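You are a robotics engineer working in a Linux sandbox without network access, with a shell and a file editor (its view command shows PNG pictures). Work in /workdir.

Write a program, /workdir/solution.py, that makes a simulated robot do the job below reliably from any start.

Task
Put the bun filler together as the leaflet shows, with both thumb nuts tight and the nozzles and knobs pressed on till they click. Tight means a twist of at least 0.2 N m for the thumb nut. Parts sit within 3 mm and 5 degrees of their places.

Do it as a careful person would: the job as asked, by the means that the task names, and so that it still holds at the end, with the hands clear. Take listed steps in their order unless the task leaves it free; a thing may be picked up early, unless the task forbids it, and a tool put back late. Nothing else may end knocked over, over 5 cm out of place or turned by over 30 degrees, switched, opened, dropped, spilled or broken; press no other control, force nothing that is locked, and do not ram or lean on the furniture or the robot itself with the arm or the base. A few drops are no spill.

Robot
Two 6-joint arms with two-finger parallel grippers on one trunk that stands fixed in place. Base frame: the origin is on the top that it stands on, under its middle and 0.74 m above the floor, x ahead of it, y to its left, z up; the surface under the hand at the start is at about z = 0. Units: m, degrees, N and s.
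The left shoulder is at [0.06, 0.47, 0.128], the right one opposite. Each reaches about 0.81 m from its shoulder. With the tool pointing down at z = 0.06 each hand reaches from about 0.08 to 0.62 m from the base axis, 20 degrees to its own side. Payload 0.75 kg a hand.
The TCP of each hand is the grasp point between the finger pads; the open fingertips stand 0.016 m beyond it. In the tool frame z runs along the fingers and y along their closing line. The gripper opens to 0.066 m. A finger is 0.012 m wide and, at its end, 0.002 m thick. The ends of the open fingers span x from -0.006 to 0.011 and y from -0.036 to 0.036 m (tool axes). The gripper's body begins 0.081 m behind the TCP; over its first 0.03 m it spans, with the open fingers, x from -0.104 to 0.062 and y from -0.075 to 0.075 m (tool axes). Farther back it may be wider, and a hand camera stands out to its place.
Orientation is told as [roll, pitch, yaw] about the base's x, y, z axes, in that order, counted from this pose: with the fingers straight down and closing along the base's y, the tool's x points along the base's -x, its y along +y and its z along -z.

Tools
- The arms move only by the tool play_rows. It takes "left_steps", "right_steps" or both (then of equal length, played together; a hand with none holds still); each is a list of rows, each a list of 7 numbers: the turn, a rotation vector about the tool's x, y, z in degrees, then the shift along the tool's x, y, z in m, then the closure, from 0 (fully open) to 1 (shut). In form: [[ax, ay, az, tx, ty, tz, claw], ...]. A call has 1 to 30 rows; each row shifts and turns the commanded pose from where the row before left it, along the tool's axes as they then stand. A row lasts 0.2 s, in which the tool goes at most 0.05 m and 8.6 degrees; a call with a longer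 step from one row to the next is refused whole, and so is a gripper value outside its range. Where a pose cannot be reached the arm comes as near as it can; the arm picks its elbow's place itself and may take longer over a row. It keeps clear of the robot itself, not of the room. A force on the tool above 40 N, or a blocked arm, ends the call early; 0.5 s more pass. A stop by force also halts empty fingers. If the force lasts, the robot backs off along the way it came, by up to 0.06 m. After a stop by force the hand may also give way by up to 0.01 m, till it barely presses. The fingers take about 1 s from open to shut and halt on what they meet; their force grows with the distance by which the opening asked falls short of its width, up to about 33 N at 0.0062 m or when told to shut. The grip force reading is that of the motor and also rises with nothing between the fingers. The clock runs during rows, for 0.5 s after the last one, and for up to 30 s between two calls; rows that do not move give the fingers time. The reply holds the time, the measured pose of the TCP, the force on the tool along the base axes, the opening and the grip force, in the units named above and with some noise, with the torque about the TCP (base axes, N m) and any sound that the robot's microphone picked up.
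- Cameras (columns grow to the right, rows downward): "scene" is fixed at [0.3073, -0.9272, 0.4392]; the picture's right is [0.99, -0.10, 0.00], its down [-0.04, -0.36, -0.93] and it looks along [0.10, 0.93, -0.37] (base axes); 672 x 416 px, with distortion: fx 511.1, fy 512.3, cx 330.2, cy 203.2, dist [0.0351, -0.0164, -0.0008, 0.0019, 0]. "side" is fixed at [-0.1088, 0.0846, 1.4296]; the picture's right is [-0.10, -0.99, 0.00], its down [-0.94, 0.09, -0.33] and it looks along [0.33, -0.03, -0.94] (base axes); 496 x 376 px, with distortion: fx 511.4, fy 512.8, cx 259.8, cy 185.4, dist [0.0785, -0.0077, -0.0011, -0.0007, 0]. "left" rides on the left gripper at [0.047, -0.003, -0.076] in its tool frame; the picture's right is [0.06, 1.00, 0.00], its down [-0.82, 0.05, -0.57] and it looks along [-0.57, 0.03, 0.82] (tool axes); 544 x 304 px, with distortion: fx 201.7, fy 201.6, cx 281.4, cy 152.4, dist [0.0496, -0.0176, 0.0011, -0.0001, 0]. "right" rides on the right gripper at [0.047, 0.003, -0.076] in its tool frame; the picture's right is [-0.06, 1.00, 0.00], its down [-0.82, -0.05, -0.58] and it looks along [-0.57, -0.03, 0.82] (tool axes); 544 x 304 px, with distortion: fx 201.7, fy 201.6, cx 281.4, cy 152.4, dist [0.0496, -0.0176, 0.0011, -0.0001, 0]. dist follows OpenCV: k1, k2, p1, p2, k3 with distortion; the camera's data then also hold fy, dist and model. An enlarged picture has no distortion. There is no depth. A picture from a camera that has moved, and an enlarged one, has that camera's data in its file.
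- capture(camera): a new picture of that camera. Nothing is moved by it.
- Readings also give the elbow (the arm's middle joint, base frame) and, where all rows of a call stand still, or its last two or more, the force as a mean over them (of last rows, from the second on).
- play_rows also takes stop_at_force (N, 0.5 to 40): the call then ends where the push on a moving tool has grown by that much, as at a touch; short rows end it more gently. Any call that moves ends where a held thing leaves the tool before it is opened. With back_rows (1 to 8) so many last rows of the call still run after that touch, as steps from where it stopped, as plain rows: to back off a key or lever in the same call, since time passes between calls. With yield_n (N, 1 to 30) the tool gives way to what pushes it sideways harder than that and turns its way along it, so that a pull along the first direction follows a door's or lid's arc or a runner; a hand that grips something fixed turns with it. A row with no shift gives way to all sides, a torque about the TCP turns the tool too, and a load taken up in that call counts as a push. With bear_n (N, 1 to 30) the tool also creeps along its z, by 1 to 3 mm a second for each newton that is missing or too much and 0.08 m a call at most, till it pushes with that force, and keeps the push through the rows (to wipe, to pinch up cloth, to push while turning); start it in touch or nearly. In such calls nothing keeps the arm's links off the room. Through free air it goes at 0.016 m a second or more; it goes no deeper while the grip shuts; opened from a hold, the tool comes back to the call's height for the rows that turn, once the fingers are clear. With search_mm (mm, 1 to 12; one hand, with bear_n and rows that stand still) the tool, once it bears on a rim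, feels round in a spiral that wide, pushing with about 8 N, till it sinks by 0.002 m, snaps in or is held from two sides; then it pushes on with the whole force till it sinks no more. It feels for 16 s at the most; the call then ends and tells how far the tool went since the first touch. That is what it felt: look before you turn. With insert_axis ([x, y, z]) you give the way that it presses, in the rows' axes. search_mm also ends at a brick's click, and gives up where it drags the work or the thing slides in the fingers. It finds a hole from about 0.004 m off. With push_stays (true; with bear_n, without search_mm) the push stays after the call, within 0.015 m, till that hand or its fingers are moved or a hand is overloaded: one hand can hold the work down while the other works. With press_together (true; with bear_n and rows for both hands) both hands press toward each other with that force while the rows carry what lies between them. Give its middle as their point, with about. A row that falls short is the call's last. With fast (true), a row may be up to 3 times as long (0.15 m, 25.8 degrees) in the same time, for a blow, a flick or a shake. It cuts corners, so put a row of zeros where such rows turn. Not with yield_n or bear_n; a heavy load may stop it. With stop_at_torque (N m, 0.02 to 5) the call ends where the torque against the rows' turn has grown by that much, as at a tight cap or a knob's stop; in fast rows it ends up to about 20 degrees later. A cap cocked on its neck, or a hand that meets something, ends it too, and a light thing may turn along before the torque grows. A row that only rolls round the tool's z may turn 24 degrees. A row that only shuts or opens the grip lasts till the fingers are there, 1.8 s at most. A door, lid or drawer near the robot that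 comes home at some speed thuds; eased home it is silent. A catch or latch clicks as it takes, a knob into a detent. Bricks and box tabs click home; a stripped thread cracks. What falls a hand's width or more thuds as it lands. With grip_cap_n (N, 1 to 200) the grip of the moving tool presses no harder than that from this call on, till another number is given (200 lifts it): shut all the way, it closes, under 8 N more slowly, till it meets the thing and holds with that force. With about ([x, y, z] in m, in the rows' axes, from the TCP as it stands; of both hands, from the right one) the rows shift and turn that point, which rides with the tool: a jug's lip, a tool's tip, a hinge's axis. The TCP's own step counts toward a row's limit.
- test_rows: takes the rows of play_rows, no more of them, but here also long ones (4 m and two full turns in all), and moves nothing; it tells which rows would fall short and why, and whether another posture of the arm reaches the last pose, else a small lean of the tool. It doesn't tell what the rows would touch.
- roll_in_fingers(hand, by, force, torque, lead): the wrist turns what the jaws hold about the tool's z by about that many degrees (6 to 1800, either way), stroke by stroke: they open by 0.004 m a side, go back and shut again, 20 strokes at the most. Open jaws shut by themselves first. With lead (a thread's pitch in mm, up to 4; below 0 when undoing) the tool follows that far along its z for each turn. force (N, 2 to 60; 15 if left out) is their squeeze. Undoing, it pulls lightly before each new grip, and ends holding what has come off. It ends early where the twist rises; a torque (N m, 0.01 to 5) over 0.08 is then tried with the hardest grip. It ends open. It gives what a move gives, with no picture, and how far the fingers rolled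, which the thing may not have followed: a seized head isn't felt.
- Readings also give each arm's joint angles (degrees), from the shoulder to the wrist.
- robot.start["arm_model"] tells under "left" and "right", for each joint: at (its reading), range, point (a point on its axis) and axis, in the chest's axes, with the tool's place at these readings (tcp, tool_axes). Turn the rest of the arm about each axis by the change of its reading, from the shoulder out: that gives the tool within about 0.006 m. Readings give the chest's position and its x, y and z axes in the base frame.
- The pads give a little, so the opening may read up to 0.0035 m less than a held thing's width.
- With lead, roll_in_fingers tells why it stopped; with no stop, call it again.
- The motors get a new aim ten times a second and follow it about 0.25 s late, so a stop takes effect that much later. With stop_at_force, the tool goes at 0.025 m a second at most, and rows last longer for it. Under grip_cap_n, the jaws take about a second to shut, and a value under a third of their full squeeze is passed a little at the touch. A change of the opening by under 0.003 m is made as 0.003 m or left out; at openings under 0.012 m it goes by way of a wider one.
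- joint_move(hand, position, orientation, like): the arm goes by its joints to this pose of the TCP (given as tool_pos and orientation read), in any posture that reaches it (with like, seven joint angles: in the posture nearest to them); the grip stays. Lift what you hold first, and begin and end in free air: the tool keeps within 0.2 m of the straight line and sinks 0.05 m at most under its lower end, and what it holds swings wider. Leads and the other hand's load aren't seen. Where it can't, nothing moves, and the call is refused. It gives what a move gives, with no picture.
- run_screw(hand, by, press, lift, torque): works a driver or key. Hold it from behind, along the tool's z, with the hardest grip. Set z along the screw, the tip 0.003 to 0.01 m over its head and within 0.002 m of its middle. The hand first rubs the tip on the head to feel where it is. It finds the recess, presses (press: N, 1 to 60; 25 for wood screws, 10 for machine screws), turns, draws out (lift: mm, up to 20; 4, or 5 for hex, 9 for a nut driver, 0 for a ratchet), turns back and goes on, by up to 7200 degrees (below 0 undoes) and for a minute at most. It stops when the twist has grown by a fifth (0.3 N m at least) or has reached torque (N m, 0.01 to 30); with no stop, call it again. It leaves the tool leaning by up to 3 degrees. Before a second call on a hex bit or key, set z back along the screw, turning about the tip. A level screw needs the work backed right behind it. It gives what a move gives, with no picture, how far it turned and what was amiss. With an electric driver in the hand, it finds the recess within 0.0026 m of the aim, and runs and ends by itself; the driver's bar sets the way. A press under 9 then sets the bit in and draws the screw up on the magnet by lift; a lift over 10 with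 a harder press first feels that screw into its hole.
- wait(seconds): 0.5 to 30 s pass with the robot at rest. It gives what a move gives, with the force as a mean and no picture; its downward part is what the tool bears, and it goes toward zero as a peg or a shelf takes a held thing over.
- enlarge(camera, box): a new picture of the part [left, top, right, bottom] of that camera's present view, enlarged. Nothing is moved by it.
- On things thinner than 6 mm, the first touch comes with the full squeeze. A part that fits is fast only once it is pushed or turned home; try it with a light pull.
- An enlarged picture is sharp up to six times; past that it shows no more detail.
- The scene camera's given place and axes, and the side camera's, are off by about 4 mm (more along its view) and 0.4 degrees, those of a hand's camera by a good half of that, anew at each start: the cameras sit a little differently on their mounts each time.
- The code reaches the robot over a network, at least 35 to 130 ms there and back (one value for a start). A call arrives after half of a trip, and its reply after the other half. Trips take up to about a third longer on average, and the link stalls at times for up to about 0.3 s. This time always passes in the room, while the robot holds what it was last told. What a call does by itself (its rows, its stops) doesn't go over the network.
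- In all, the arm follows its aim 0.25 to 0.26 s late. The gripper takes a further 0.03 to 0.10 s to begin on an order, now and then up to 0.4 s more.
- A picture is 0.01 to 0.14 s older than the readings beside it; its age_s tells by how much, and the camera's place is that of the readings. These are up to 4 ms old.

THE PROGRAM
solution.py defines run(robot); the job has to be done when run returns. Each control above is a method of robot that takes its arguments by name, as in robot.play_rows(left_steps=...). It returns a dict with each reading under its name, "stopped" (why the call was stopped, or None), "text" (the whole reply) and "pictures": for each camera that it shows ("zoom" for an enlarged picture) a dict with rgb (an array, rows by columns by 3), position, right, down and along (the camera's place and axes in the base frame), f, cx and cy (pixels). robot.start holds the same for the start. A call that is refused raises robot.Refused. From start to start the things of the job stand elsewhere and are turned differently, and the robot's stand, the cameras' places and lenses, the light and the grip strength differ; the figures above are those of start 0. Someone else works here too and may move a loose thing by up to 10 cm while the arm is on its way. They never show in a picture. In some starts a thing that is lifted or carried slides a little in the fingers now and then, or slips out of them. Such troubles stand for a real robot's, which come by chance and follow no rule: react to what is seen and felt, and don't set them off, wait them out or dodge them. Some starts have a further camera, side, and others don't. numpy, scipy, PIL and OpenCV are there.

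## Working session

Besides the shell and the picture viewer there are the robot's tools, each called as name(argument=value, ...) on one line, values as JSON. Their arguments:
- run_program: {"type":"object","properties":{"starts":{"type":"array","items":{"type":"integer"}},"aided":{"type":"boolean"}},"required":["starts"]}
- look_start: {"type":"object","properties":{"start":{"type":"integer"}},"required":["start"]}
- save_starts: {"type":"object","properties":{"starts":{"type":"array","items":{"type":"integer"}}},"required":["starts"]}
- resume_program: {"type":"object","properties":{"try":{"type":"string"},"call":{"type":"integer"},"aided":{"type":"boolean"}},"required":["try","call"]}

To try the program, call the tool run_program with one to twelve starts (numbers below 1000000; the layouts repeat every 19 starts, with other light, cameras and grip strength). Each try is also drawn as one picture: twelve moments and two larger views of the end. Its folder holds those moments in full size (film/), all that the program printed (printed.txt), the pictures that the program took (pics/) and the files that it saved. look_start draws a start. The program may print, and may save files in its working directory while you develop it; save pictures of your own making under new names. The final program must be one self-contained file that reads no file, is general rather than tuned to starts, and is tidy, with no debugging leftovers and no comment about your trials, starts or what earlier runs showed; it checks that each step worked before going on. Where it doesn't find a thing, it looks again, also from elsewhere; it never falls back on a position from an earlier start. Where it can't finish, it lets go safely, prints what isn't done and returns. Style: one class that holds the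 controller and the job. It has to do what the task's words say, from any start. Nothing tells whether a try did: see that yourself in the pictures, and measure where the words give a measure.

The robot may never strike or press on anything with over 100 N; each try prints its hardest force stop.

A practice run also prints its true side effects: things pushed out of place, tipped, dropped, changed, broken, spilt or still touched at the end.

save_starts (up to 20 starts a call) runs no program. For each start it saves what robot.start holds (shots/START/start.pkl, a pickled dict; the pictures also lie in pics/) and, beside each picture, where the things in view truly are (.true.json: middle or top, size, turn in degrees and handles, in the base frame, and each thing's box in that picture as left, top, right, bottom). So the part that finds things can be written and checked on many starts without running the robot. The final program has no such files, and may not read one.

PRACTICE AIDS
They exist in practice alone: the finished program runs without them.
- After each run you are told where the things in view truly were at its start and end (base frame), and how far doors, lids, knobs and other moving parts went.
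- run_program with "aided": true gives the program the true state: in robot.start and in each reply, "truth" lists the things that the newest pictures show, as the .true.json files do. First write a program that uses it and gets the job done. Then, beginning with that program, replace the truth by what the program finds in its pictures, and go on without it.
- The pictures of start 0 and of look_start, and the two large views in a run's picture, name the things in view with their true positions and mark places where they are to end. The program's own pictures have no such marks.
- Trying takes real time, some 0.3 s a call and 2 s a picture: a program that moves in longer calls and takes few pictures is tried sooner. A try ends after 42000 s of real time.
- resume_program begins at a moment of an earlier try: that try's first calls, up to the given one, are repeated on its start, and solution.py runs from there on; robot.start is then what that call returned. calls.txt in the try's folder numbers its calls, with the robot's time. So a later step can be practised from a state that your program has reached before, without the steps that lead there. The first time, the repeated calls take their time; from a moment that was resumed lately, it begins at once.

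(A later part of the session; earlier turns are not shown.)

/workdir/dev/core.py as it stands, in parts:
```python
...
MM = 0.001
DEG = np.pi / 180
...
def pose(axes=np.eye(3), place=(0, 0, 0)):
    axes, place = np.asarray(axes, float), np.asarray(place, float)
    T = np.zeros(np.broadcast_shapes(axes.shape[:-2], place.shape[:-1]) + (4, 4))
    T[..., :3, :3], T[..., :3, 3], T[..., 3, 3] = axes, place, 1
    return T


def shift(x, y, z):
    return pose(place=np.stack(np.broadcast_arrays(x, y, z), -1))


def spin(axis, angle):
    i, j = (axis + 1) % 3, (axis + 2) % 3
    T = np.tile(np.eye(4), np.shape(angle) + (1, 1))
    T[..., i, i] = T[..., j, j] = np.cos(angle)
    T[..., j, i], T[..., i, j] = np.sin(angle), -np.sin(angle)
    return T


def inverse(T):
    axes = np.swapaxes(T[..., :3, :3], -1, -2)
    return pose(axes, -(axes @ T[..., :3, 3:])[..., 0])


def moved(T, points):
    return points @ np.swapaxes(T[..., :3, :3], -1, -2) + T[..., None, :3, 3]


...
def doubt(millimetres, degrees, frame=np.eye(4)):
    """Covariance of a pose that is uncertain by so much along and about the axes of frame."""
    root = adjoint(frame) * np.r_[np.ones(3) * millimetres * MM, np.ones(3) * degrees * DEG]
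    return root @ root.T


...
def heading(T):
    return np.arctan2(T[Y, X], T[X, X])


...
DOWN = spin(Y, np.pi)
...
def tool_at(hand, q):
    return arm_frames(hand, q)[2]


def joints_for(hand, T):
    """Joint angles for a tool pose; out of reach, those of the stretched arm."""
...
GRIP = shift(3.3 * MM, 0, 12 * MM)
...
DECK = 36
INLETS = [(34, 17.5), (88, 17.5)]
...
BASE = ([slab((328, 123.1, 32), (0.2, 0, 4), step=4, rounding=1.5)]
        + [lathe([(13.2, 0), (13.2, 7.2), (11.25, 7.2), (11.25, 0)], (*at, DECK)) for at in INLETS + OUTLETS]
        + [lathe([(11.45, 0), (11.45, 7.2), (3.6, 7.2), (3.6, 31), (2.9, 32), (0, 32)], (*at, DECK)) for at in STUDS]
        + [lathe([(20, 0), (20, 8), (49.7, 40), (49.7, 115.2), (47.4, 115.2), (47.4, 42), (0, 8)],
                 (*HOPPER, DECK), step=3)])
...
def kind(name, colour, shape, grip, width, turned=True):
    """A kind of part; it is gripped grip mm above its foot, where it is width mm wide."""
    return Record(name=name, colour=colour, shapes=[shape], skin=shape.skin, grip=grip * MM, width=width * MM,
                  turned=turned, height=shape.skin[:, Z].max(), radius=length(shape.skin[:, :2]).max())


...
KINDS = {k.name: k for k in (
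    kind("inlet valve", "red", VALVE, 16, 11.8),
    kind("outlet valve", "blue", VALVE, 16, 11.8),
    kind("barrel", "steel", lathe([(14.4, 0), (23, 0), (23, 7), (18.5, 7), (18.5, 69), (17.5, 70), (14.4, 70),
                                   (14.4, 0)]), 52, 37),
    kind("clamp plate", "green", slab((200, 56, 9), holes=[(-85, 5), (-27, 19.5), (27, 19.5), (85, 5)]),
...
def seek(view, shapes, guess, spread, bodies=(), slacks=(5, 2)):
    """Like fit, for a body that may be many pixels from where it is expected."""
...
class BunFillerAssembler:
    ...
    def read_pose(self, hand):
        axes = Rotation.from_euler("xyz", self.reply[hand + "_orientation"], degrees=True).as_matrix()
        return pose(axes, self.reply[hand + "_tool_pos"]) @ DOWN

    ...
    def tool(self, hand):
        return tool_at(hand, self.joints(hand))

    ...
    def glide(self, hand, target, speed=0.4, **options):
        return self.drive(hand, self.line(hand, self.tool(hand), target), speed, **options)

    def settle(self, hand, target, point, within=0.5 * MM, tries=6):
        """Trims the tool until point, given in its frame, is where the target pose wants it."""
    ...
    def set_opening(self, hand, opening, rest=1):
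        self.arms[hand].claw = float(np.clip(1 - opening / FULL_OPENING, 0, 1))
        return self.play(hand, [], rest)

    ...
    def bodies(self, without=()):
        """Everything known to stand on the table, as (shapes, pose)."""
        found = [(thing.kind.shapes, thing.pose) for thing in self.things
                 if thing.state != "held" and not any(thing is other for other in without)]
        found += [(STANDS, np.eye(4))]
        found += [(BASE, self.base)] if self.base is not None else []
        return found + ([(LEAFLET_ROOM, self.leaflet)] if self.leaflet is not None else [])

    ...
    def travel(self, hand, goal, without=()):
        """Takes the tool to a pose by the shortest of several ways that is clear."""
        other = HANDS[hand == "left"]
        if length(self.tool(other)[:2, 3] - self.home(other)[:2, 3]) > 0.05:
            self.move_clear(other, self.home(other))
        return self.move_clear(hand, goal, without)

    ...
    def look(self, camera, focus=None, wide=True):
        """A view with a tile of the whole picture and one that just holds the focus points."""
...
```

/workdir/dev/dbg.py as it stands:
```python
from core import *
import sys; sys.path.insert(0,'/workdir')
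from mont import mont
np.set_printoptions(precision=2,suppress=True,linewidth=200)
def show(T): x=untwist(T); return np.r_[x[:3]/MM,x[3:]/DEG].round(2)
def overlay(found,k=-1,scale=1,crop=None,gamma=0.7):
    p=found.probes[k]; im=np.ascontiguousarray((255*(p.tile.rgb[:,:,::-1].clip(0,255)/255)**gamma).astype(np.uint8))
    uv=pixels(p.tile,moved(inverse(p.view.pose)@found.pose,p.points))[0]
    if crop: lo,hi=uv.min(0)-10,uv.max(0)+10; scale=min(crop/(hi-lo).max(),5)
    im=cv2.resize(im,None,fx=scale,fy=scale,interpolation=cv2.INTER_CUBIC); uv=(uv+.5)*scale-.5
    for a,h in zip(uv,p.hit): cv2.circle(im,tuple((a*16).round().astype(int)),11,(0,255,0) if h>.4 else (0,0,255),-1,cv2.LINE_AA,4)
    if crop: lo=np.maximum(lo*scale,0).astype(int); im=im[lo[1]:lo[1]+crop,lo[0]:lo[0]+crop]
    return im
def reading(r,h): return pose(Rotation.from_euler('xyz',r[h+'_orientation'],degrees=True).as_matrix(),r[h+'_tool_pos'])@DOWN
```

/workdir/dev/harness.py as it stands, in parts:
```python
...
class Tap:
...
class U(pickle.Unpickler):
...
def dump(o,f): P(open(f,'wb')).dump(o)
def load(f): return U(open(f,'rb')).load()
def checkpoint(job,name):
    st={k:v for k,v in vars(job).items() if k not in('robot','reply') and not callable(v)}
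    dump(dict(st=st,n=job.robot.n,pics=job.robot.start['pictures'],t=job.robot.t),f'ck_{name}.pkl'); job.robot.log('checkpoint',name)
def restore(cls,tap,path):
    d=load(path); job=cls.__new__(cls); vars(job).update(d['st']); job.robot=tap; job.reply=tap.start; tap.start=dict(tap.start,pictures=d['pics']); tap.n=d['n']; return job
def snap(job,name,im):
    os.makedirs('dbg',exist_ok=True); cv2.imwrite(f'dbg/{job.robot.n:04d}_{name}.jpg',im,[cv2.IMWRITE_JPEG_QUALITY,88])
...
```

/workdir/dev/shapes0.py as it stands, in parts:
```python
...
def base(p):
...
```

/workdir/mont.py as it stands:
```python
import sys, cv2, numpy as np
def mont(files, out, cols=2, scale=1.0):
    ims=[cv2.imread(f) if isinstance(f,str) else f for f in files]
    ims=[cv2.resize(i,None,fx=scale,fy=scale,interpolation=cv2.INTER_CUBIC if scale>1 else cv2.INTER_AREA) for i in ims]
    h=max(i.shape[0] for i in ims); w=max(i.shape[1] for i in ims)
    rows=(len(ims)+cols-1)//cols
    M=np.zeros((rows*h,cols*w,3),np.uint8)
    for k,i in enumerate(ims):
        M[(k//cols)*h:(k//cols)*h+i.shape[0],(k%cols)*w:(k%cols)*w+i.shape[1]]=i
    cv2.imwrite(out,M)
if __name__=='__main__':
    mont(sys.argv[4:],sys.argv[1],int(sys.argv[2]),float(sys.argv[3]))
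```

```bash
cd /workdir; tail -4 runs/010_start0/calls.txt | cut -c1-200; cat > solution.py <<'E'
import sys; sys.path.insert(0,'/workdir/dev')
from harness import *
from exp1 import *
def run(robot):
    tap=Tap(robot); job=restore(Exp,tap,'/workdir/runs/010_start0/ck_cal.pkl')
    try: job.main()
    except Exception: tap.log(traceback.format_exc())
E
cat > dev/exp1.py <<'E'
from harness import *
def grasp(kind,place,turn,tilt,grip=None): return place@shift(0,0,kind.grip if grip is None else grip)@spin(Z,turn)@spin(Y,-tilt)@DOWN@inverse(GRIP)
def upright(T,turned=True): return pose(place=T[:3,3])@spin(Z,0 if turned else heading(T))
class Exp(BunFillerAssembler):
    def log(s,*a): s.robot.log(*a)
    def state(s,h,tag=''):
        r=s.reply; s.log(tag,'tool',(s.tool(h)@GRIP)[:3,3]/MM,'F',r[h+'_force'],'w',r[h+'_gripper_width']/MM,r[h+'_gripper_force'],[l for l in r['text'].split('\n') if not l.startswith(('left','right','chest','time'))])
    def locate(s,h,t,mm=6):
        v=s.look(h,moved(t.pose,t.kind.shapes[0].box*1.5),wide=False)
        f=seek(v,t.kind.shapes,t.pose,doubt((mm,mm,1.5),(0.5,0.5,0.01 if t.kind.turned else 3)),s.bodies([t]))
        s.log('locate',t.kind.name,f.quality,f.extent,show(inverse(t.pose)@f.pose),f.pose[:3,3]/MM); snap(s,'loc',overlay(f)); t.pose=upright(f.pose,t.kind.turned)
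    def inhand(s,h,v=None,mm=(2,0.5,2),deg=(1,4,1)):
        a=s.arms[h]; t=a.held; T=s.tool(h)@a.hold
        v=v or s.look(h,moved(T,t.kind.shapes[0].box),wide=False)
        f=seek(v,t.kind.shapes,T,doubt(mm,deg,inverse(a.hold)@GRIP))
        new=inverse(s.tool(h))@f.pose
        s.log('inhand',f.quality,f.extent,'change',show(inverse(GRIP)@new@inverse(a.hold)@GRIP),'grip pt',moved(new,np.array([[0,0,t.kind.grip]]))[0]/MM,'axis',np.arcsin(new[:2,2])/DEG); snap(s,'held',overlay(f)); a.hold=new
    def pick(s,h,t,turn,tilt,grip=None):
        k=t.kind; a=s.arms[h]; up=shift(0,0,k.height-(grip or k.grip)+0.025)
        s.set_opening(h,k.width+0.02)
        s.travel(h,up@grasp(k,t.pose,turn,tilt,grip)); s.locate(h,t)
        G=grasp(k,t.pose,turn,tilt,grip)
        s.glide(h,G); s.log('miss',show(inverse(G@GRIP)@s.tool(h)@GRIP)); n=s.robot.n
        ok=s.settle(h,G,GRIP[:3,3]); s.log('settled',ok,s.robot.n-n,show(inverse(G@GRIP)@s.tool(h)@GRIP))
        s.locate(h,t,1.5)
        s.state(h,'before'); s.set_opening(h,0,2); s.state(h,'closed')
        a.held=t; t.state='held'; a.hold=inverse(s.tool(h))@t.pose
        s.glide(h,shift(0,0,0.04)@G); s.state(h,'lifted'); s.inhand(h)
    def seat_look(s,h,seat,tag='seat',mm=2):
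        a=s.arms[h]; T=s.tool(h)@a.hold; S=s.base@seat
        v=s.look(h,np.vstack([moved(T,a.held.kind.shapes[0].box),moved(S,np.array([(x,y,0) for x in(-.025,.025) for y in(-.025,.025)]))]))
        s.inhand(h,v,(1,.3,1),(.5,2,.5))
        f=seek(v,BASE,s.base,doubt(mm,0.4,seat),[b for b in s.bodies() if b[0] is not BASE]+[(a.held.kind.shapes,s.tool(h)@a.hold)])
        s.log(tag,f.quality,f.extent,show(inverse(S)@f.pose@seat)); snap(s,tag,overlay(f)); snap(s,tag+'w',overlay(f,0)); return f.pose@seat
    def thing(s,name,x,y,yaw=0):
        t=Record(kind=KINDS[name],pose=shift(x+.003,y+.002,0)@spin(Z,yaw*DEG),state='loose'); s.things.append(t); return t
    def hover(s,h,S,turn,tilt,z):
        a=s.arms[h]; want=grasp(a.held.kind,S,turn,tilt)
        P=shift(0,0,z)@S; d=heading(inverse(P)@want@a.hold)
        return P@spin(Z,d)@inverse(a.hold)
    def main(s):
        h='right'; a=s.arms[h]
        t=s.thing('inlet valve',.323,-.285)
        s.pick(h,t,35*DEG,15*DEG)
        seat=shift(*np.array((*INLETS[1],DECK))*MM); turn=(50+90)*DEG; tilt=15*DEG
        s.travel(h,s.hover(h,s.base@seat,turn,tilt,0.04))
        S=s.seat_look(h,seat)
        for z in (0.025,0.011):
            G=s.hover(h,S,turn,tilt,z); s.glide(h,G); n=s.robot.n
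            ok=s.settle(h,G,a.hold[:3,3],0.3*MM); s.log('settled',ok,s.robot.n-n,show(inverse(G@a.hold)@s.tool(h)@a.hold))
            S=s.seat_look(h,seat)
        G=s.hover(h,S,turn,tilt,0.011); s.settle(h,G,a.hold[:3,3],0.3*MM)
        checkpoint(s,'hover')
        for z in (0.008,0.005,0.002,-0.001,-0.004,-0.008):
            G=s.hover(h,S,turn,tilt,z); bias=a.bias.copy(); s.glide(h,G); a.bias=bias; s.log(z/MM,'at',show(inverse(S)@s.tool(h)@a.hold),s.reply[h+'_force'])
        s.inhand(h); s.set_opening(h,0.024,2); s.state(h,'open'); t.pose=S; t.state='seated'; a.held=None
        s.glide(h,shift(0,0,.04)@s.tool(h)); s.locate(h,t,2)
        checkpoint(s,'end')
E
```

```text
109 134.7 s enlarge
110 134.8 s enlarge
111 135.9 s wait
112 136.0 s enlarge
```

resume_program(try="010_start0", call=111)

```text
start 0: the program ran to its end; ended at 189 s after 51 calls; force stops 0; side effects: none; picture: runs/011_start0/film.png
truly, at the start (base frame, m): filler base middle [0.404, 0.005, 0.076], turned -90.0 degrees; inlet valve middle [0.282, 0.111, 0.011], turned -2.0 degrees; outlet valve middle [0.475, -0.188, 0.011], turned 172.0 degrees; pump barrel middle [0.193, 0.233, 0.035], turned -137.0 degrees; piston middle [0.638, -0.284, 0.044], turned 81.0 degrees; rod guide middle [0.47, -0.263, 0.008], turned 119.0 degrees; inlet valve middle [0.323, -0.285, 0.011], turned 68.0 degrees; outlet valve middle [0.444, -0.332, 0.011], turned -169.0 degrees; pump barrel middle [0.245, 0.395, 0.035], turned -36.0 degrees; piston middle [0.156, -0.262, 0.044], turned -156.0 degrees; rod guide middle [0.513, -0.074, 0.008], turned -97.0 degrees; clamp plate middle [0.17, 0.075, 0.005], turned 67.0 degrees; push bar middle [0.381, 0.266, 0.007], turned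 -153.0 degrees; hopper lid middle [0.585, 0.338, 0.018], turned 109.0 degrees; thumb nut middle [0.34, -0.228, 0.011], turned 26.0 degrees; nozzle middle [0.169, -0.168, 0.018], turned 114.0 degrees
truly, at the end (base frame, m): filler base middle [0.404, 0.005, 0.076], turned -90.0 degrees; inlet valve middle [0.282, 0.111, 0.011], turned -2.0 degrees; outlet valve middle [0.475, -0.188, 0.011], turned 172.0 degrees; pump barrel middle [0.193, 0.233, 0.035], turned -137.0 degrees; piston middle [0.638, -0.284, 0.044], turned 81.0 degrees; rod guide middle [0.47, -0.263, 0.008], turned 119.0 degrees; inlet valve middle [0.416, -0.082, 0.049], turned -26.0 degrees; outlet valve middle [0.444, -0.332, 0.011], turned -169.0 degrees; pump barrel middle [0.245, 0.395, 0.035], turned -36.0 degrees; piston middle [0.156, -0.262, 0.044], turned -156.0 degrees; rod guide middle [0.513, -0.074, 0.008], turned -97.0 degrees; clamp plate middle [0.17, 0.075, 0.005], turned 67.0 degrees; push bar middle [0.381, 0.266, 0.007], turned -153.0 degrees; hopper lid middle [0.585, 0.338, 0.018], turned 109.0 degrees; thumb nut middle [0.34, -0.228, 0.011], turned 26.0 degrees; nozzle middle [0.169, -0.168, 0.018], turned 114.0 degrees
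```

```bash
cd /workdir; cat runs/011_start0/log.txt; ls runs/011_start0/dbg; python mont.py v/a.png 3 0.9 runs/011_start0/dbg/*
```

```text
[115 140s] locate inlet valve 0.60 134.60 [ 0.94 -0.68  0.74  0.29 -0.44  0.  ] [ 326.94 -283.68    0.74]
[116 142s] miss [-3.91  0.69 -3.73 -0.23 -0.75  0.36]
[122 148s] settled False 6 [-1.5   0.85 -1.27 -0.37 -0.47 -0.02]
[123 148s] locate inlet valve 0.60 134.60 [ 0.57  0.11  0.09  0.02 -0.31  0.  ] [ 327.51 -283.57    0.83]
[123 148s] before tool [ 327.37 -282.34   18.36] F [-5.1, -2.3, 1.4] w 32.00 0.00 []
[124 150s] closed tool [ 328.3  -281.55   18.67] F [-5.1, -3.0, 0.3] w 10.50 33.20 []
[125 151s] lifted tool [ 326.43 -283.73   58.56] F [1.0, -0.3, -6.4] w 10.50 33.10 []
[126 151s] inhand 0.75 84.60 change [ 0.04  1.01 -0.84  0.02 -2.3   0.13] grip pt [ 5.53 -0.2  12.53] axis [-13.26   0.35]
[129 155s] inhand 0.81 168.00 change [-0.13  0.04  0.43  0.02 -0.16 -0.  ] grip pt [ 5.39 -0.16 12.96] axis [-13.11   0.37]
[129 155s] seat 0.41 765.20 [-0.46  0.31  0.01 -0.07  0.02 -0.26]
[136 164s] settled False 6 [ 0.95 -0.33  5.54  0.26 -0.26 -0.38]
[138 164s] inhand 0.78 166.00 change [-0.04  0.02  0.11 -0.05 -0.05  0.01] grip pt [ 5.35 -0.14 13.08] axis [-13.06   0.32]
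[138 164s] seat 0.37 669.60 [-0.12  0.36  1.51 -0.01 -0.24 -0.05]
[145 172s] settled False 6 [ 1.17 -0.42  2.57  0.05 -0.47  0.08]
[147 172s] inhand 0.40 211.20 change [ 3.46  0.44  0.13 -0.67  3.74  0.2 ] grip pt [ 8.88  0.32 13.07] axis [-16.81  -0.38]
[147 172s] seat 0.38 615.60 [-0.34  0.57  1.46  0.14 -0.26 -0.1 ]
[153 179s] checkpoint hover
[154 180s] 8.00 at [ -0.18  -1.17   7.84  -0.22   0.27 104.81] [-6.2, -8.5, -1.3]
[155 181s] 5.00 at [ -0.37  -1.16   7.85  -0.22   0.26 104.91] [-5.4, -6.7, 3.2]
[156 182s] 2.00 at [ -2.21   0.55   7.95   0.47   0.16 104.85] [2.7, 2.1, 10.4]
[157 183s] -1.00 at [ -2.7    1.09   7.76   0.82   0.16 104.82] [3.7, 2.7, 14.4]
[158 184s] -4.00 at [ -3.55   1.67   7.76   1.17   0.05 104.87] [1.9, 2.2, 16.8]
[159 186s] -8.00 at [ -4.57   2.61   7.67   2.2   -0.05 104.76] [-1.9, -2.9, 13.2]
[160 186s] inhand 0.68 86.60 change [-3.16 -0.39 -1.14  0.15 -0.66 -0.18] grip pt [ 5.7  -0.1  11.99] axis [-16.14  -0.19]
[161 187s] open tool [430.86 -75.84  51.98] F [0.3, 0.5, 8.0] w 23.50 0.10 []
[163 189s] locate inlet valve 0.21 121.40 [ 3.9   0.51 -1.04  0.11  0.08 -0.  ] [426.86 -84.6   36.44]
[163 189s] checkpoint end
0115_loc.jpg
0123_loc.jpg
0126_held.jpg
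0129_held.jpg
0129_seat.jpg
0129_seatw.jpg
0138_held.jpg
0138_seat.jpg
0138_seatw.jpg
0147_held.jpg
0147_seat.jpg
0147_seatw.jpg
0160_held.jpg
0163_loc.jpg
```

View /workdir/v/a.png

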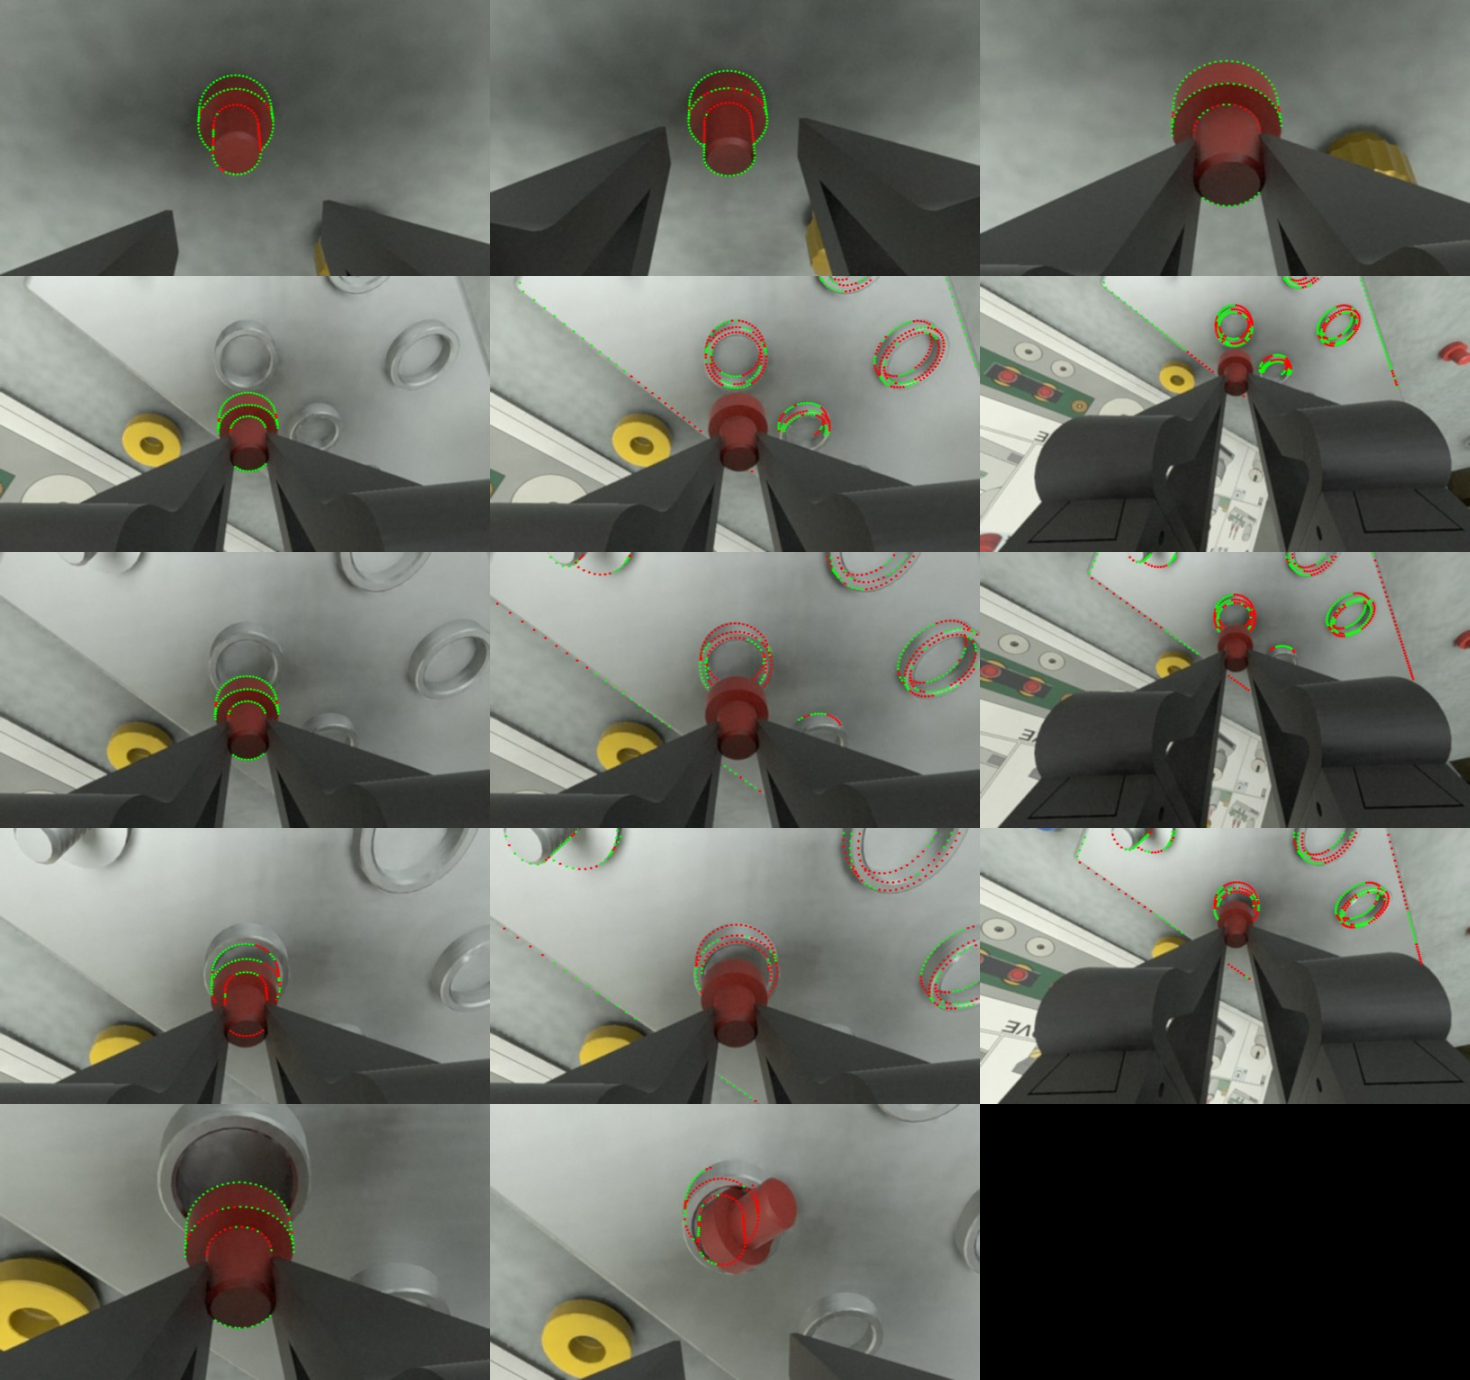

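```bash
cd /workdir; cat >> dev/exp1.py <<'E'
class Exp2(Exp):
    def play(s,h,commands,rest=1,**o):
        ok=super().play(h,commands,rest,**o)
        s.rec.append(dict(h=h,tag=s.tag,cmd=s.arms[h].command.copy(),read=s.read_pose(h),f=np.r_[s.reply.get(h+'_mean force',s.reply[h+'_force']),s.reply[h+'_torque']],dir=s.arms[h].direction.copy(),bias=s.arms[h].bias.copy(),n=len(commands)))
        return ok
    def main(s):
        s.rec=[]; s.tag='go'
        try:
            h='right'; a=s.arms[h]; k=KINDS['inlet valve']
            seat=shift(*np.array((*INLETS[1],DECK))*MM); turn=(50+90)*DEG; tilt=15*DEG
            G=grasp(k,s.base@seat,turn,tilt)
            s.travel(h,shift(0,0,.06)@G); s.tag='settle'
            s.glide(h,shift(0,0,.045)@G); s.settle(h,shift(0,0,.045)@G,GRIP[:3,3],.3*MM)
            q0=joints_for(h,a.command)
            for j,amp,st in ((1,3.2,.4),(2,1.2,.15),(0,.6,.075),(3,.8,.1),(4,1,.125)):
                s.tag=f'j{j}'; sg=-1 if j==1 else 1
                for d in np.r_[np.arange(1,9),np.arange(7,-1,-1)]*st*sg:
                    s.play(h,[tool_at(h,q0+np.eye(6)[j]*d*DEG)],0)
        finally: dump(s.rec,'rec.pkl')
E
sed -i 's/restore(Exp,/restore(Exp2,/' solution.py
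```

```text
(no output)
```

resume_program(try="010_start0", call=111)

```text
start 0: the program ran to its end; ended at 208 s after 88 calls; force stops 0; side effects: none; picture: runs/012_start0/film.png
truly, at the start (base frame, m): filler base middle [0.404, 0.005, 0.076], turned -90.0 degrees; inlet valve middle [0.282, 0.111, 0.011], turned -2.0 degrees; outlet valve middle [0.475, -0.188, 0.011], turned 172.0 degrees; pump barrel middle [0.193, 0.233, 0.035], turned -137.0 degrees; piston middle [0.638, -0.284, 0.044], turned 81.0 degrees; rod guide middle [0.47, -0.263, 0.008], turned 119.0 degrees; inlet valve middle [0.323, -0.285, 0.011], turned 68.0 degrees; outlet valve middle [0.444, -0.332, 0.011], turned -169.0 degrees; pump barrel middle [0.245, 0.395, 0.035], turned -36.0 degrees; piston middle [0.156, -0.262, 0.044], turned -156.0 degrees; rod guide middle [0.513, -0.074, 0.008], turned -97.0 degrees; clamp plate middle [0.17, 0.075, 0.005], turned 67.0 degrees; push bar middle [0.381, 0.266, 0.007], turned -153.0 degrees; hopper lid middle [0.585, 0.338, 0.018], turned 109.0 degrees; thumb nut middle [0.34, -0.228, 0.011], turned 26.0 degrees; nozzle middle [0.169, -0.168, 0.018], turned 114.0 degrees
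truly, at the end (base frame, m): filler base middle [0.404, 0.005, 0.076], turned -90.0 degrees; inlet valve middle [0.282, 0.111, 0.011], turned -2.0 degrees; outlet valve middle [0.475, -0.188, 0.011], turned 172.0 degrees; pump barrel middle [0.193, 0.233, 0.035], turned -137.0 degrees; piston middle [0.638, -0.284, 0.044], turned 81.0 degrees; rod guide middle [0.47, -0.263, 0.008], turned 119.0 degrees; inlet valve middle [0.323, -0.285, 0.011], turned 68.0 degrees; outlet valve middle [0.444, -0.332, 0.011], turned -169.0 degrees; pump barrel middle [0.245, 0.395, 0.035], turned -36.0 degrees; piston middle [0.156, -0.262, 0.044], turned -156.0 degrees; rod guide middle [0.513, -0.074, 0.008], turned -97.0 degrees; clamp plate middle [0.17, 0.075, 0.005], turned 67.0 degrees; push bar middle [0.381, 0.266, 0.007], turned -153.0 degrees; hopper lid middle [0.585, 0.338, 0.018], turned 109.0 degrees; thumb nut middle [0.34, -0.228, 0.011], turned 26.0 degrees; nozzle middle [0.169, -0.168, 0.018], turned 114.0 degrees
```

```bash
cd /workdir/dev; cat > t21.py <<'E'
from harness import *
rec=load(sys.argv[1]); h='right'
def jac(h,q):
    T=tool_at(h,q); U=tool_at(h,q+1e-5*np.eye(6))
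    return np.c_[(U[:,:3,3]-T[:3,3]),Rotation.from_matrix(U[:,:3,:3]@T[:3,:3].T).as_rotvec()].T/1e-5
q0=joints_for(h,rec[1]['read']); print(q0/DEG)
last=None
for r in rec:
    qc,q=joints_for(h,r['cmd']),joints_for(h,r['read']); tau=jac(h,q).T@r['f']
    if r['tag'] in('go','settle'): print(r['tag'],r['n'],'q',(q-q0)/DEG,'lag',(q-qc)/DEG,'dir',r['dir'].round(1),'tau',tau)
    else:
        j=int(r['tag'][1])
        if last!=j: print(); print(r['tag'],'cmd / meas / tau')
        last=j; print(f"{(qc-q0)[j]/DEG:.2f}/{(q-q0)[j]/DEG:.2f}/{tau[j]:.2f}",end='  ')
E
python t21.py ../runs/012_start0/rec.pkl
```

```text
[47.39 27.33 74.48 -2.1  64.37 -6.1 ]
go 6 q [ 0.1  -1.63 -0.6   0.21  1.44 -0.02] lag [ 0.14  1.27  0.4   0.12 -0.19 -0.16] dir [-1. -1.  1.  1. -1.  1.] tau [ 0.24 -0.31 -3.3  -0.04 -2.32 -0.03]
settle 3 q [0. 0. 0. 0. 0. 0.] lag [ 0.08 -0.54 -0.52  0.45  0.49 -0.1 ] dir [-1.   1.   1.  -1.  -1.   0.8] tau [ 0.43 -1.68 -1.13  0.16 -0.11  0.05]
settle 2 q [-0.04 -0.01  1.34 -0.05 -1.03  0.01] lag [-0.05 -0.63  0.04  0.43 -0.07 -0.01] dir [-0.5  1.   1.  -1.  -1.   0.4] tau [-0.25 -0.58 -0.18 -0.04  0.16  0.01]
settle 1 q [ 0.08 -0.03  1.05 -0.11 -0.94 -0.04] lag [-0.11 -0.45  0.59  0.33 -0.19  0.04] dir [ 0.4  1.  -0.8 -0.8 -0.3  0. ] tau [0.03 1.42 3.26 0.1  1.81 0.03]
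settle 1 q [ 0.08  0.    0.97  0.   -0.88 -0.1 ] lag [-0.07 -0.49  0.6   0.28 -0.57 -0.05] dir [ 0.2  1.  -1.  -0.2  1.   0.1] tau [0.17 0.09 0.7  0.02 0.46 0.01]
settle 1 q [ 0.12  0.06  0.92 -0.06 -0.49 -0.05] lag [ 0.03 -0.46  0.55  0.29 -0.33 -0.11] dir [-0.1  1.  -1.  -0.5  1.   0.6] tau [-0.04  1.37  2.53  0.09  1.31  0.02]
settle 1 q [ 0.04  0.05  0.62 -0.03 -0.18 -0.15] lag [ 0.07 -0.52  0.3   0.26  0.38 -0.25] dir [-0.7  1.  -1.  -0.3 -0.3  0.8] tau [ 0.21  1.02  3.14  0.13  1.91 -0.  ]
settle 1 q [ 0.02  0.02  0.69 -0.02 -0.71  0.05] lag [ 0.04 -0.61 -0.27  0.26  0.3  -0.18] dir [-0.7  1.   0.4 -0.2 -1.   1. ] tau [-0.02 -1.27 -0.85 -0.09 -0.   -0.05]

j1 cmd / meas / tau
0.23/0.03/-0.40  -0.17/0.02/-0.58  -0.57/0.06/-0.28  -0.97/0.04/-0.21  -1.37/0.04/0.52  -1.77/-0.39/0.16  -2.17/-0.63/0.15  -2.57/-0.95/1.21  -2.17/-1.03/-0.13  -1.77/-1.06/1.71  -1.37/-1.05/-0.00  -0.97/-1.07/-0.77  -0.57/-1.07/-0.52  -0.17/-1.08/-1.21  0.23/-0.71/-0.31  0.63/0.00/1.06  
j2 cmd / meas / tau
1.11/1.14/0.43  1.26/1.32/0.91  1.41/1.31/-1.26  1.56/1.46/0.14  1.71/1.66/-1.40  1.86/1.73/0.73  2.01/1.89/-1.65  2.16/2.10/2.03  2.01/1.96/2.88  1.86/1.64/3.17  1.71/1.56/2.37  1.56/1.62/0.28  1.41/1.63/1.52  1.26/1.47/-0.32  1.11/1.48/2.59  0.96/1.14/3.18  
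j0 cmd / meas / tau
0.06/-0.10/-0.36  0.13/-0.10/-0.55  0.21/-0.05/-0.22  0.28/-0.04/0.20  0.36/0.01/0.10  0.43/0.16/0.01  0.51/0.21/-0.28  0.58/0.41/0.11  0.51/0.42/-0.35  0.43/0.42/0.69  0.36/0.45/0.28  0.28/0.35/0.32  0.21/0.39/0.27  0.13/0.38/-0.27  0.06/0.28/-0.08  -0.02/0.16/0.93  
j3 cmd / meas / tau
-0.18/0.05/0.05  -0.08/0.05/-0.10  0.02/0.06/-0.03  0.12/0.06/0.05  0.22/0.41/-0.09  0.32/0.42/-0.02  0.42/0.42/0.01  0.52/0.78/0.01  0.42/0.91/0.04  0.32/0.91/-0.04  0.22/0.91/0.11  0.12/0.46/-0.10  0.02/0.46/0.13  -0.08/0.45/-0.02  -0.18/0.34/0.28  -0.28/0.26/0.06  
j4 cmd / meas / tau
-0.89/-0.94/1.04  -0.76/-0.93/-0.69  -0.64/-0.97/-0.98  -0.51/-0.21/1.64  -0.39/-0.18/1.58  -0.26/-0.30/1.49  -0.14/-0.27/0.41  -0.01/-0.29/-0.42  -0.14/-0.31/0.51  -0.26/-0.32/-0.03  -0.39/-0.18/0.32  -0.51/-0.18/0.41  -0.64/-0.15/1.84  -0.76/-0.96/-0.88  -0.89/-0.99/-0.58  -1.01/-1.00/0.20  
```

```bash
cd /workdir/dev; cat > t22.py <<'E'
from harness import *
rec=load(sys.argv[1]); h='right'
q0=joints_for(h,rec[7]['read']); c0=joints_for(h,rec[7]['cmd'])
for r in rec[8:]:
    qc,q=joints_for(h,r['cmd']),joints_for(h,r['read'])
    if r['tag'] in sys.argv[2:]: print(r['tag'],(qc-c0)[int(r['tag'][1])].round(5)/DEG//.001/1000,'q',(q-q0)/DEG,'xyz',(r['read'][:3,3]-rec[7]['read'][:3,3])/MM,'f',r['f'][:3])
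E
python t22.py ../runs/012_start0/rec.pkl j4 j3 j2; grep "right_joint angles" ../runs/012_start0/texts.txt | tail -16
```

```text
j2 0.15 q [-0.16 -0.01  0.45  0.21 -0.22 -0.14] xyz [-0.3 -1.5 -2.4] f [-1.5 -1.8  1.2]
j2 0.3 q [-0.13 -0.09  0.63  0.1  -0.44 -0.06] xyz [-0.3 -1.6 -2.6] f [-2.8 -3.9  0.8]
j2 0.449 q [-0.13 -0.05  0.62  0.09 -0.36 -0.06] xyz [-0.4 -1.8 -2.9] f [1.7 1.6 2.6]
j2 0.599 q [-0.13 -0.05  0.77  0.28 -0.48 -0.05] xyz [-1.  -1.6 -3.7] f [-1.7 -3.   1.8]
j2 0.75 q [-0.12 -0.07  0.97  0.25 -0.46 -0.03] xyz [-1.7 -2.3 -4.7] f [1.  1.4 3.5]
j2 0.9 q [-0.12 -0.08  1.04 -0.07 -0.46  0.02] xyz [-1.2 -3.2 -5. ] f [-2.3 -2.6  0. ]
j2 1.05 q [-0.12 -0.01  1.2   0.1  -0.47  0.03] xyz [-2.1 -3.4 -6.6] f [1.7 1.2 4. ]
j2 1.199 q [-0.12  0.14  1.41  0.11 -0.03 -0.01] xyz [-3.8 -5.3 -9.6] f [-5.7 -6.1  0.7]
j2 1.05 q [-0.13  0.2   1.27  0.11  0.05 -0.03] xyz [-3.5 -5.1 -9.4] f [-7.3 -6.9 -0.8]
j2 0.9 q [-0.12  0.23  0.95  0.03  0.14  0.03] xyz [-2.6 -4.3 -7.8] f [-6.9 -8.1 -1.5]
j2 0.75 q [-0.14  0.26  0.87  0.14  0.19 -0.05] xyz [-2.6 -4.1 -7.7] f [-6.3 -5.5 -0.5]
j2 0.599 q [-0.12  0.23  0.93 -0.03 -0.06 -0.04] xyz [-1.9 -3.9 -7.6] f [-1.1 -1.1  1. ]
j2 0.449 q [-0.12  0.24  0.94 -0.03 -0.08 -0.04] xyz [-1.9 -3.9 -7.7] f [-3.4 -4.3  0.2]
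j2 0.3 q [-0.12  0.26  0.78 -0.07 -0.55  0.02] xyz [-0.3 -2.2 -6.6] f [ 0.5 -0.3  1.4]
j2 0.15 q [-0.13  0.26  0.79  0.03 -0.44 -0.05] xyz [-0.7 -2.4 -6.7] f [-5.8 -6.6 -1.4]
j2 0.0 q [-0.13  0.28  0.45  0.03 -0.13 -0.05] xyz [-0.4 -2.  -5.2] f [-7.  -8.2 -1.6]
j3 0.1 q [ 0.08  0.47  0.17  0.07 -0.33 -0.05] xyz [-0.6  0.8 -5.1] f [-1.4 -0.5  0.8]
j3 0.199 q [ 0.07  0.46  0.19  0.07 -0.34 -0.06] xyz [-0.6  0.7 -5.1] f [-0.8 -0.9  0.7]
j3 0.3 q [ 0.06  0.48  0.18  0.07 -0.35 -0.06] xyz [-0.5  0.7 -5.2] f [-1.3 -1.   0.5]
j3 0.399 q [ 0.06  0.46  0.22  0.07 -0.38 -0.07] xyz [-0.5  0.6 -5.3] f [2.4 3.6 2.3]
j3 0.5 q [ 0.    0.52  0.2   0.43 -0.16 -0.  ] xyz [-1.4  0.5 -5.9] f [-2.1 -2.6 -0.2]
j3 0.599 q [-0.01  0.51  0.24  0.43 -0.19 -0.01] xyz [-1.4  0.4 -6. ] f [-2.4 -2.2  1. ]
j3 0.7 q [-0.02  0.52  0.22  0.44 -0.18 -0.02] xyz [-1.3  0.4 -6. ] f [-2.8 -2.8  0. ]
j3 0.799 q [-0.01  0.49  0.38  0.8  -0.58 -0.16] xyz [-1.8  1.7 -6.4] f [3.3 4.4 2.8]
j3 0.7 q [-0.1   0.56  0.3   0.93 -0.47 -0.31] xyz [-1.5  1.3 -6.7] f [3.6 4.7 2.5]
j3 0.599 q [-0.11  0.56  0.35  0.93 -0.51 -0.32] xyz [-1.5  1.2 -6.9] f [3.2 3.8 1.2]
j3 0.5 q [-0.12  0.55  0.4   0.93 -0.55 -0.33] xyz [-1.5  1.1 -7.1] f [2.7 4.4 1.9]
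j3 0.399 q [-0.13  0.51  0.47  0.47 -0.33 -0.24] xyz [-1.1 -0.7 -7.3] f [-4.7 -6.2 -1.6]
j3 0.3 q [-0.13  0.52  0.44  0.48 -0.31 -0.25] xyz [-1.  -0.7 -7.2] f [-5.7 -6.  -2.5]
j3 0.199 q [-0.13  0.58  0.31  0.46 -0.14 -0.25] xyz [-1.  -0.7 -7.1] f [-5.2 -6.3 -2.5]
j3 0.1 q [-0.1   0.52  0.41  0.36 -0.29 -0.17] xyz [-0.9 -0.7 -7. ] f [-5.9 -4.7 -2.1]
j3 -0.0 q [-0.12  0.52  0.36  0.28 -0.26 -0.25] xyz [-0.5 -0.9 -6.8] f [-3.6 -3.8 -1.1]
j4 0.124 q [-0.13  0.53  0.33  0.28 -0.24 -0.26] xyz [-0.4 -0.9 -6.7] f [-3.1 -4.2 -1.4]
j4 0.249 q [-0.13  0.56  0.28  0.28 -0.22 -0.26] xyz [-0.3 -0.8 -6.7] f [2.4 3.8 1.5]
j4 0.374 q [-0.14  0.55  0.33  0.28 -0.26 -0.27] xyz [-0.3 -0.9 -6.9] f [3.4 4.1 2.3]
j4 0.5 q [-0.14  0.58  0.25  0.17  0.5  -0.17] xyz [-1.5 -2.8 -7.2] f [-6.1 -6.8 -2. ]
j4 0.625 q [-0.14  0.57  0.23  0.17  0.53 -0.17] xyz [-1.5 -2.8 -7. ] f [-6.  -6.2 -2.4]
j4 0.75 q [-0.15  0.53  0.29  0.19  0.41 -0.18] xyz [-1.4 -2.7 -6.9] f [-6.  -5.7 -2.3]
j4 0.874 q [-0.16  0.53  0.25  0.19  0.43 -0.19] xyz [-1.3 -2.7 -6.8] f [-1.7 -1.4  0.5]
j4 0.999 q [-0.16  0.54  0.27  0.19  0.42 -0.19] xyz [-1.3 -2.7 -6.9] f [1.3 2.1 1.1]
j4 0.874 q [-0.16  0.54  0.28  0.19  0.4  -0.18] xyz [-1.3 -2.7 -7. ] f [-1.  -2.4  0.7]
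j4 0.75 q [-0.16  0.53  0.3   0.19  0.39 -0.19] xyz [-1.3 -2.8 -7. ] f [0.5 0.3 1.4]
j4 0.625 q [-0.16  0.6   0.19  0.18  0.53 -0.19] xyz [-1.3 -2.8 -7.1] f [-0.8 -1.2  0.6]
j4 0.5 q [-0.16  0.6   0.19  0.18  0.53 -0.19] xyz [-1.3 -2.8 -7.1] f [-1.5 -1.3  0.3]
j4 0.374 q [-0.16  0.63  0.03  0.19  0.56 -0.19] xyz [-0.9 -2.3 -6.5] f [-6.1 -7.6 -2.5]
j4 0.249 q [-0.13  0.65  0.32  0.15 -0.25 -0.2 ] xyz [-0.1 -1.1 -7.7] f [4.1 3.3 2.1]
j4 0.124 q [-0.12  0.64  0.35  0.15 -0.28 -0.19] xyz [-0.2 -1.1 -7.8] f [2.  2.7 1. ]
j4 0.0 q [-0.15  0.64  0.37  0.27 -0.29 -0.28] xyz [-0.3 -1.1 -7.9] f [-1.7 -0.8 -0.6]
right_joint angles: [47.3, 27.9, 0.0, 75.4, -1.8, 63.5, -6.3]
right_joint angles: [47.3, 27.9, 0.0, 75.4, -1.8, 63.5, -6.3]
right_joint angles: [47.3, 27.9, 0.0, 75.5, -1.9, 63.5, -6.3]
right_joint angles: [47.3, 27.9, 0.0, 75.4, -1.9, 64.2, -6.3]
right_joint angles: [47.3, 27.9, 0.0, 75.4, -1.9, 64.2, -6.3]
right_joint angles: [47.3, 27.9, 0.0, 75.3, -1.9, 64.2, -6.3]
right_joint angles: [47.3, 27.9, 0.0, 75.3, -1.9, 64.2, -6.3]
right_joint angles: [47.3, 28.0, 0.0, 75.3, -1.9, 64.2, -6.3]
right_joint angles: [47.3, 28.0, 0.0, 75.3, -1.9, 64.2, -6.3]
right_joint angles: [47.3, 28.0, 0.0, 75.3, -1.9, 64.2, -6.3]
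right_joint angles: [47.3, 28.0, 0.0, 75.3, -1.9, 64.2, -6.3]
right_joint angles: [47.3, 28.0, 0.0, 75.3, -1.9, 64.2, -6.3]
right_joint angles: [47.3, 28.0, 0.0, 75.2, -1.9, 64.2, -6.3]
right_joint angles: [47.3, 28.0, 0.0, 75.5, -1.9, 63.5, -6.3]
right_joint angles: [47.3, 28.0, 0.0, 75.5, -1.9, 63.4, -6.3]
right_joint angles: [47.3, 28.0, 0.0, 75.5, -1.9, 63.4, -6.3]
```

```bash
cd /workdir; cat >> dev/exp1.py <<'E'
class Exp3(Exp2):
    def main(s):
        s.rec=[]; s.tag='go'
        try:
            h='right'; a=s.arms[h]; k=KINDS['inlet valve']
            seat=shift(*np.array((*INLETS[1],DECK))*MM); turn=(50+90)*DEG; tilt=15*DEG
            G=grasp(k,s.base@seat,turn,tilt)
            s.travel(h,shift(0,0,.06)@G); C=a.command.copy()
            s.tag='zero'
            for i in range(5): s.play(h,[],3)
            for tag,D in (('.01mm',shift(0,0,1e-5)),('.3mm',shift(0,0,3e-4)),('roll',spin(Z,1*DEG))):
                s.tag=tag
                for i in range(10): s.play(h,[C@D if i%2==0 else C],3)
            s.tag='same'
            for i in range(10): s.play(h,[shift(0,0,.02)@C,C],3)
            s.tag='slow'
            for i in range(10): s.play(h,[shift(0,0,z)@C for z in (.02,.014,.01,.007,.005,.003,.002,.001,0)],3)
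        finally: dump(s.rec,'rec.pkl')
E
sed -i 's/restore(Exp2,/restore(Exp3,/' solution.py
cat > dev/t22.py <<'E'
from harness import *
rec=load(sys.argv[1]); h='right'
q0=joints_for(h,rec[0]['read'])
for r in rec:
    qc,q=joints_for(h,r['cmd']),joints_for(h,r['read'])
    print(r['tag'],'lag',(q-qc)/DEG,'xyz',((r['read'][:3,3]-r['cmd'][:3,3])/MM).round(1),'f',r['f'][:3].round(1))
E
```

```text
(no output)
```

resume_program(try="010_start0", call=111)

```text
start 0: the program ran to its end; ended at 230 s after 56 calls; force stops 0; side effects: none; picture: runs/013_start0/film.png
truly, at the start (base frame, m): filler base middle [0.404, 0.005, 0.076], turned -90.0 degrees; inlet valve middle [0.282, 0.111, 0.011], turned -2.0 degrees; outlet valve middle [0.475, -0.188, 0.011], turned 172.0 degrees; pump barrel middle [0.193, 0.233, 0.035], turned -137.0 degrees; piston middle [0.638, -0.284, 0.044], turned 81.0 degrees; rod guide middle [0.47, -0.263, 0.008], turned 119.0 degrees; inlet valve middle [0.323, -0.285, 0.011], turned 68.0 degrees; outlet valve middle [0.444, -0.332, 0.011], turned -169.0 degrees; pump barrel middle [0.245, 0.395, 0.035], turned -36.0 degrees; piston middle [0.156, -0.262, 0.044], turned -156.0 degrees; rod guide middle [0.513, -0.074, 0.008], turned -97.0 degrees; clamp plate middle [0.17, 0.075, 0.005], turned 67.0 degrees; push bar middle [0.381, 0.266, 0.007], turned -153.0 degrees; hopper lid middle [0.585, 0.338, 0.018], turned 109.0 degrees; thumb nut middle [0.34, -0.228, 0.011], turned 26.0 degrees; nozzle middle [0.169, -0.168, 0.018], turned 114.0 degrees
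truly, at the end (base frame, m): filler base middle [0.404, 0.005, 0.076], turned -90.0 degrees; inlet valve middle [0.282, 0.111, 0.011], turned -2.0 degrees; outlet valve middle [0.475, -0.188, 0.011], turned 172.0 degrees; pump barrel middle [0.193, 0.233, 0.035], turned -137.0 degrees; piston middle [0.638, -0.284, 0.044], turned 81.0 degrees; rod guide middle [0.47, -0.263, 0.008], turned 119.0 degrees; inlet valve middle [0.323, -0.285, 0.011], turned 68.0 degrees; outlet valve middle [0.444, -0.332, 0.011], turned -169.0 degrees; pump barrel middle [0.245, 0.395, 0.035], turned -36.0 degrees; piston middle [0.156, -0.262, 0.044], turned -156.0 degrees; rod guide middle [0.513, -0.074, 0.008], turned -97.0 degrees; clamp plate middle [0.17, 0.075, 0.005], turned 67.0 degrees; push bar middle [0.381, 0.266, 0.007], turned -153.0 degrees; hopper lid middle [0.585, 0.338, 0.018], turned 109.0 degrees; thumb nut middle [0.34, -0.228, 0.011], turned 26.0 degrees; nozzle middle [0.169, -0.168, 0.018], turned 114.0 degrees
```

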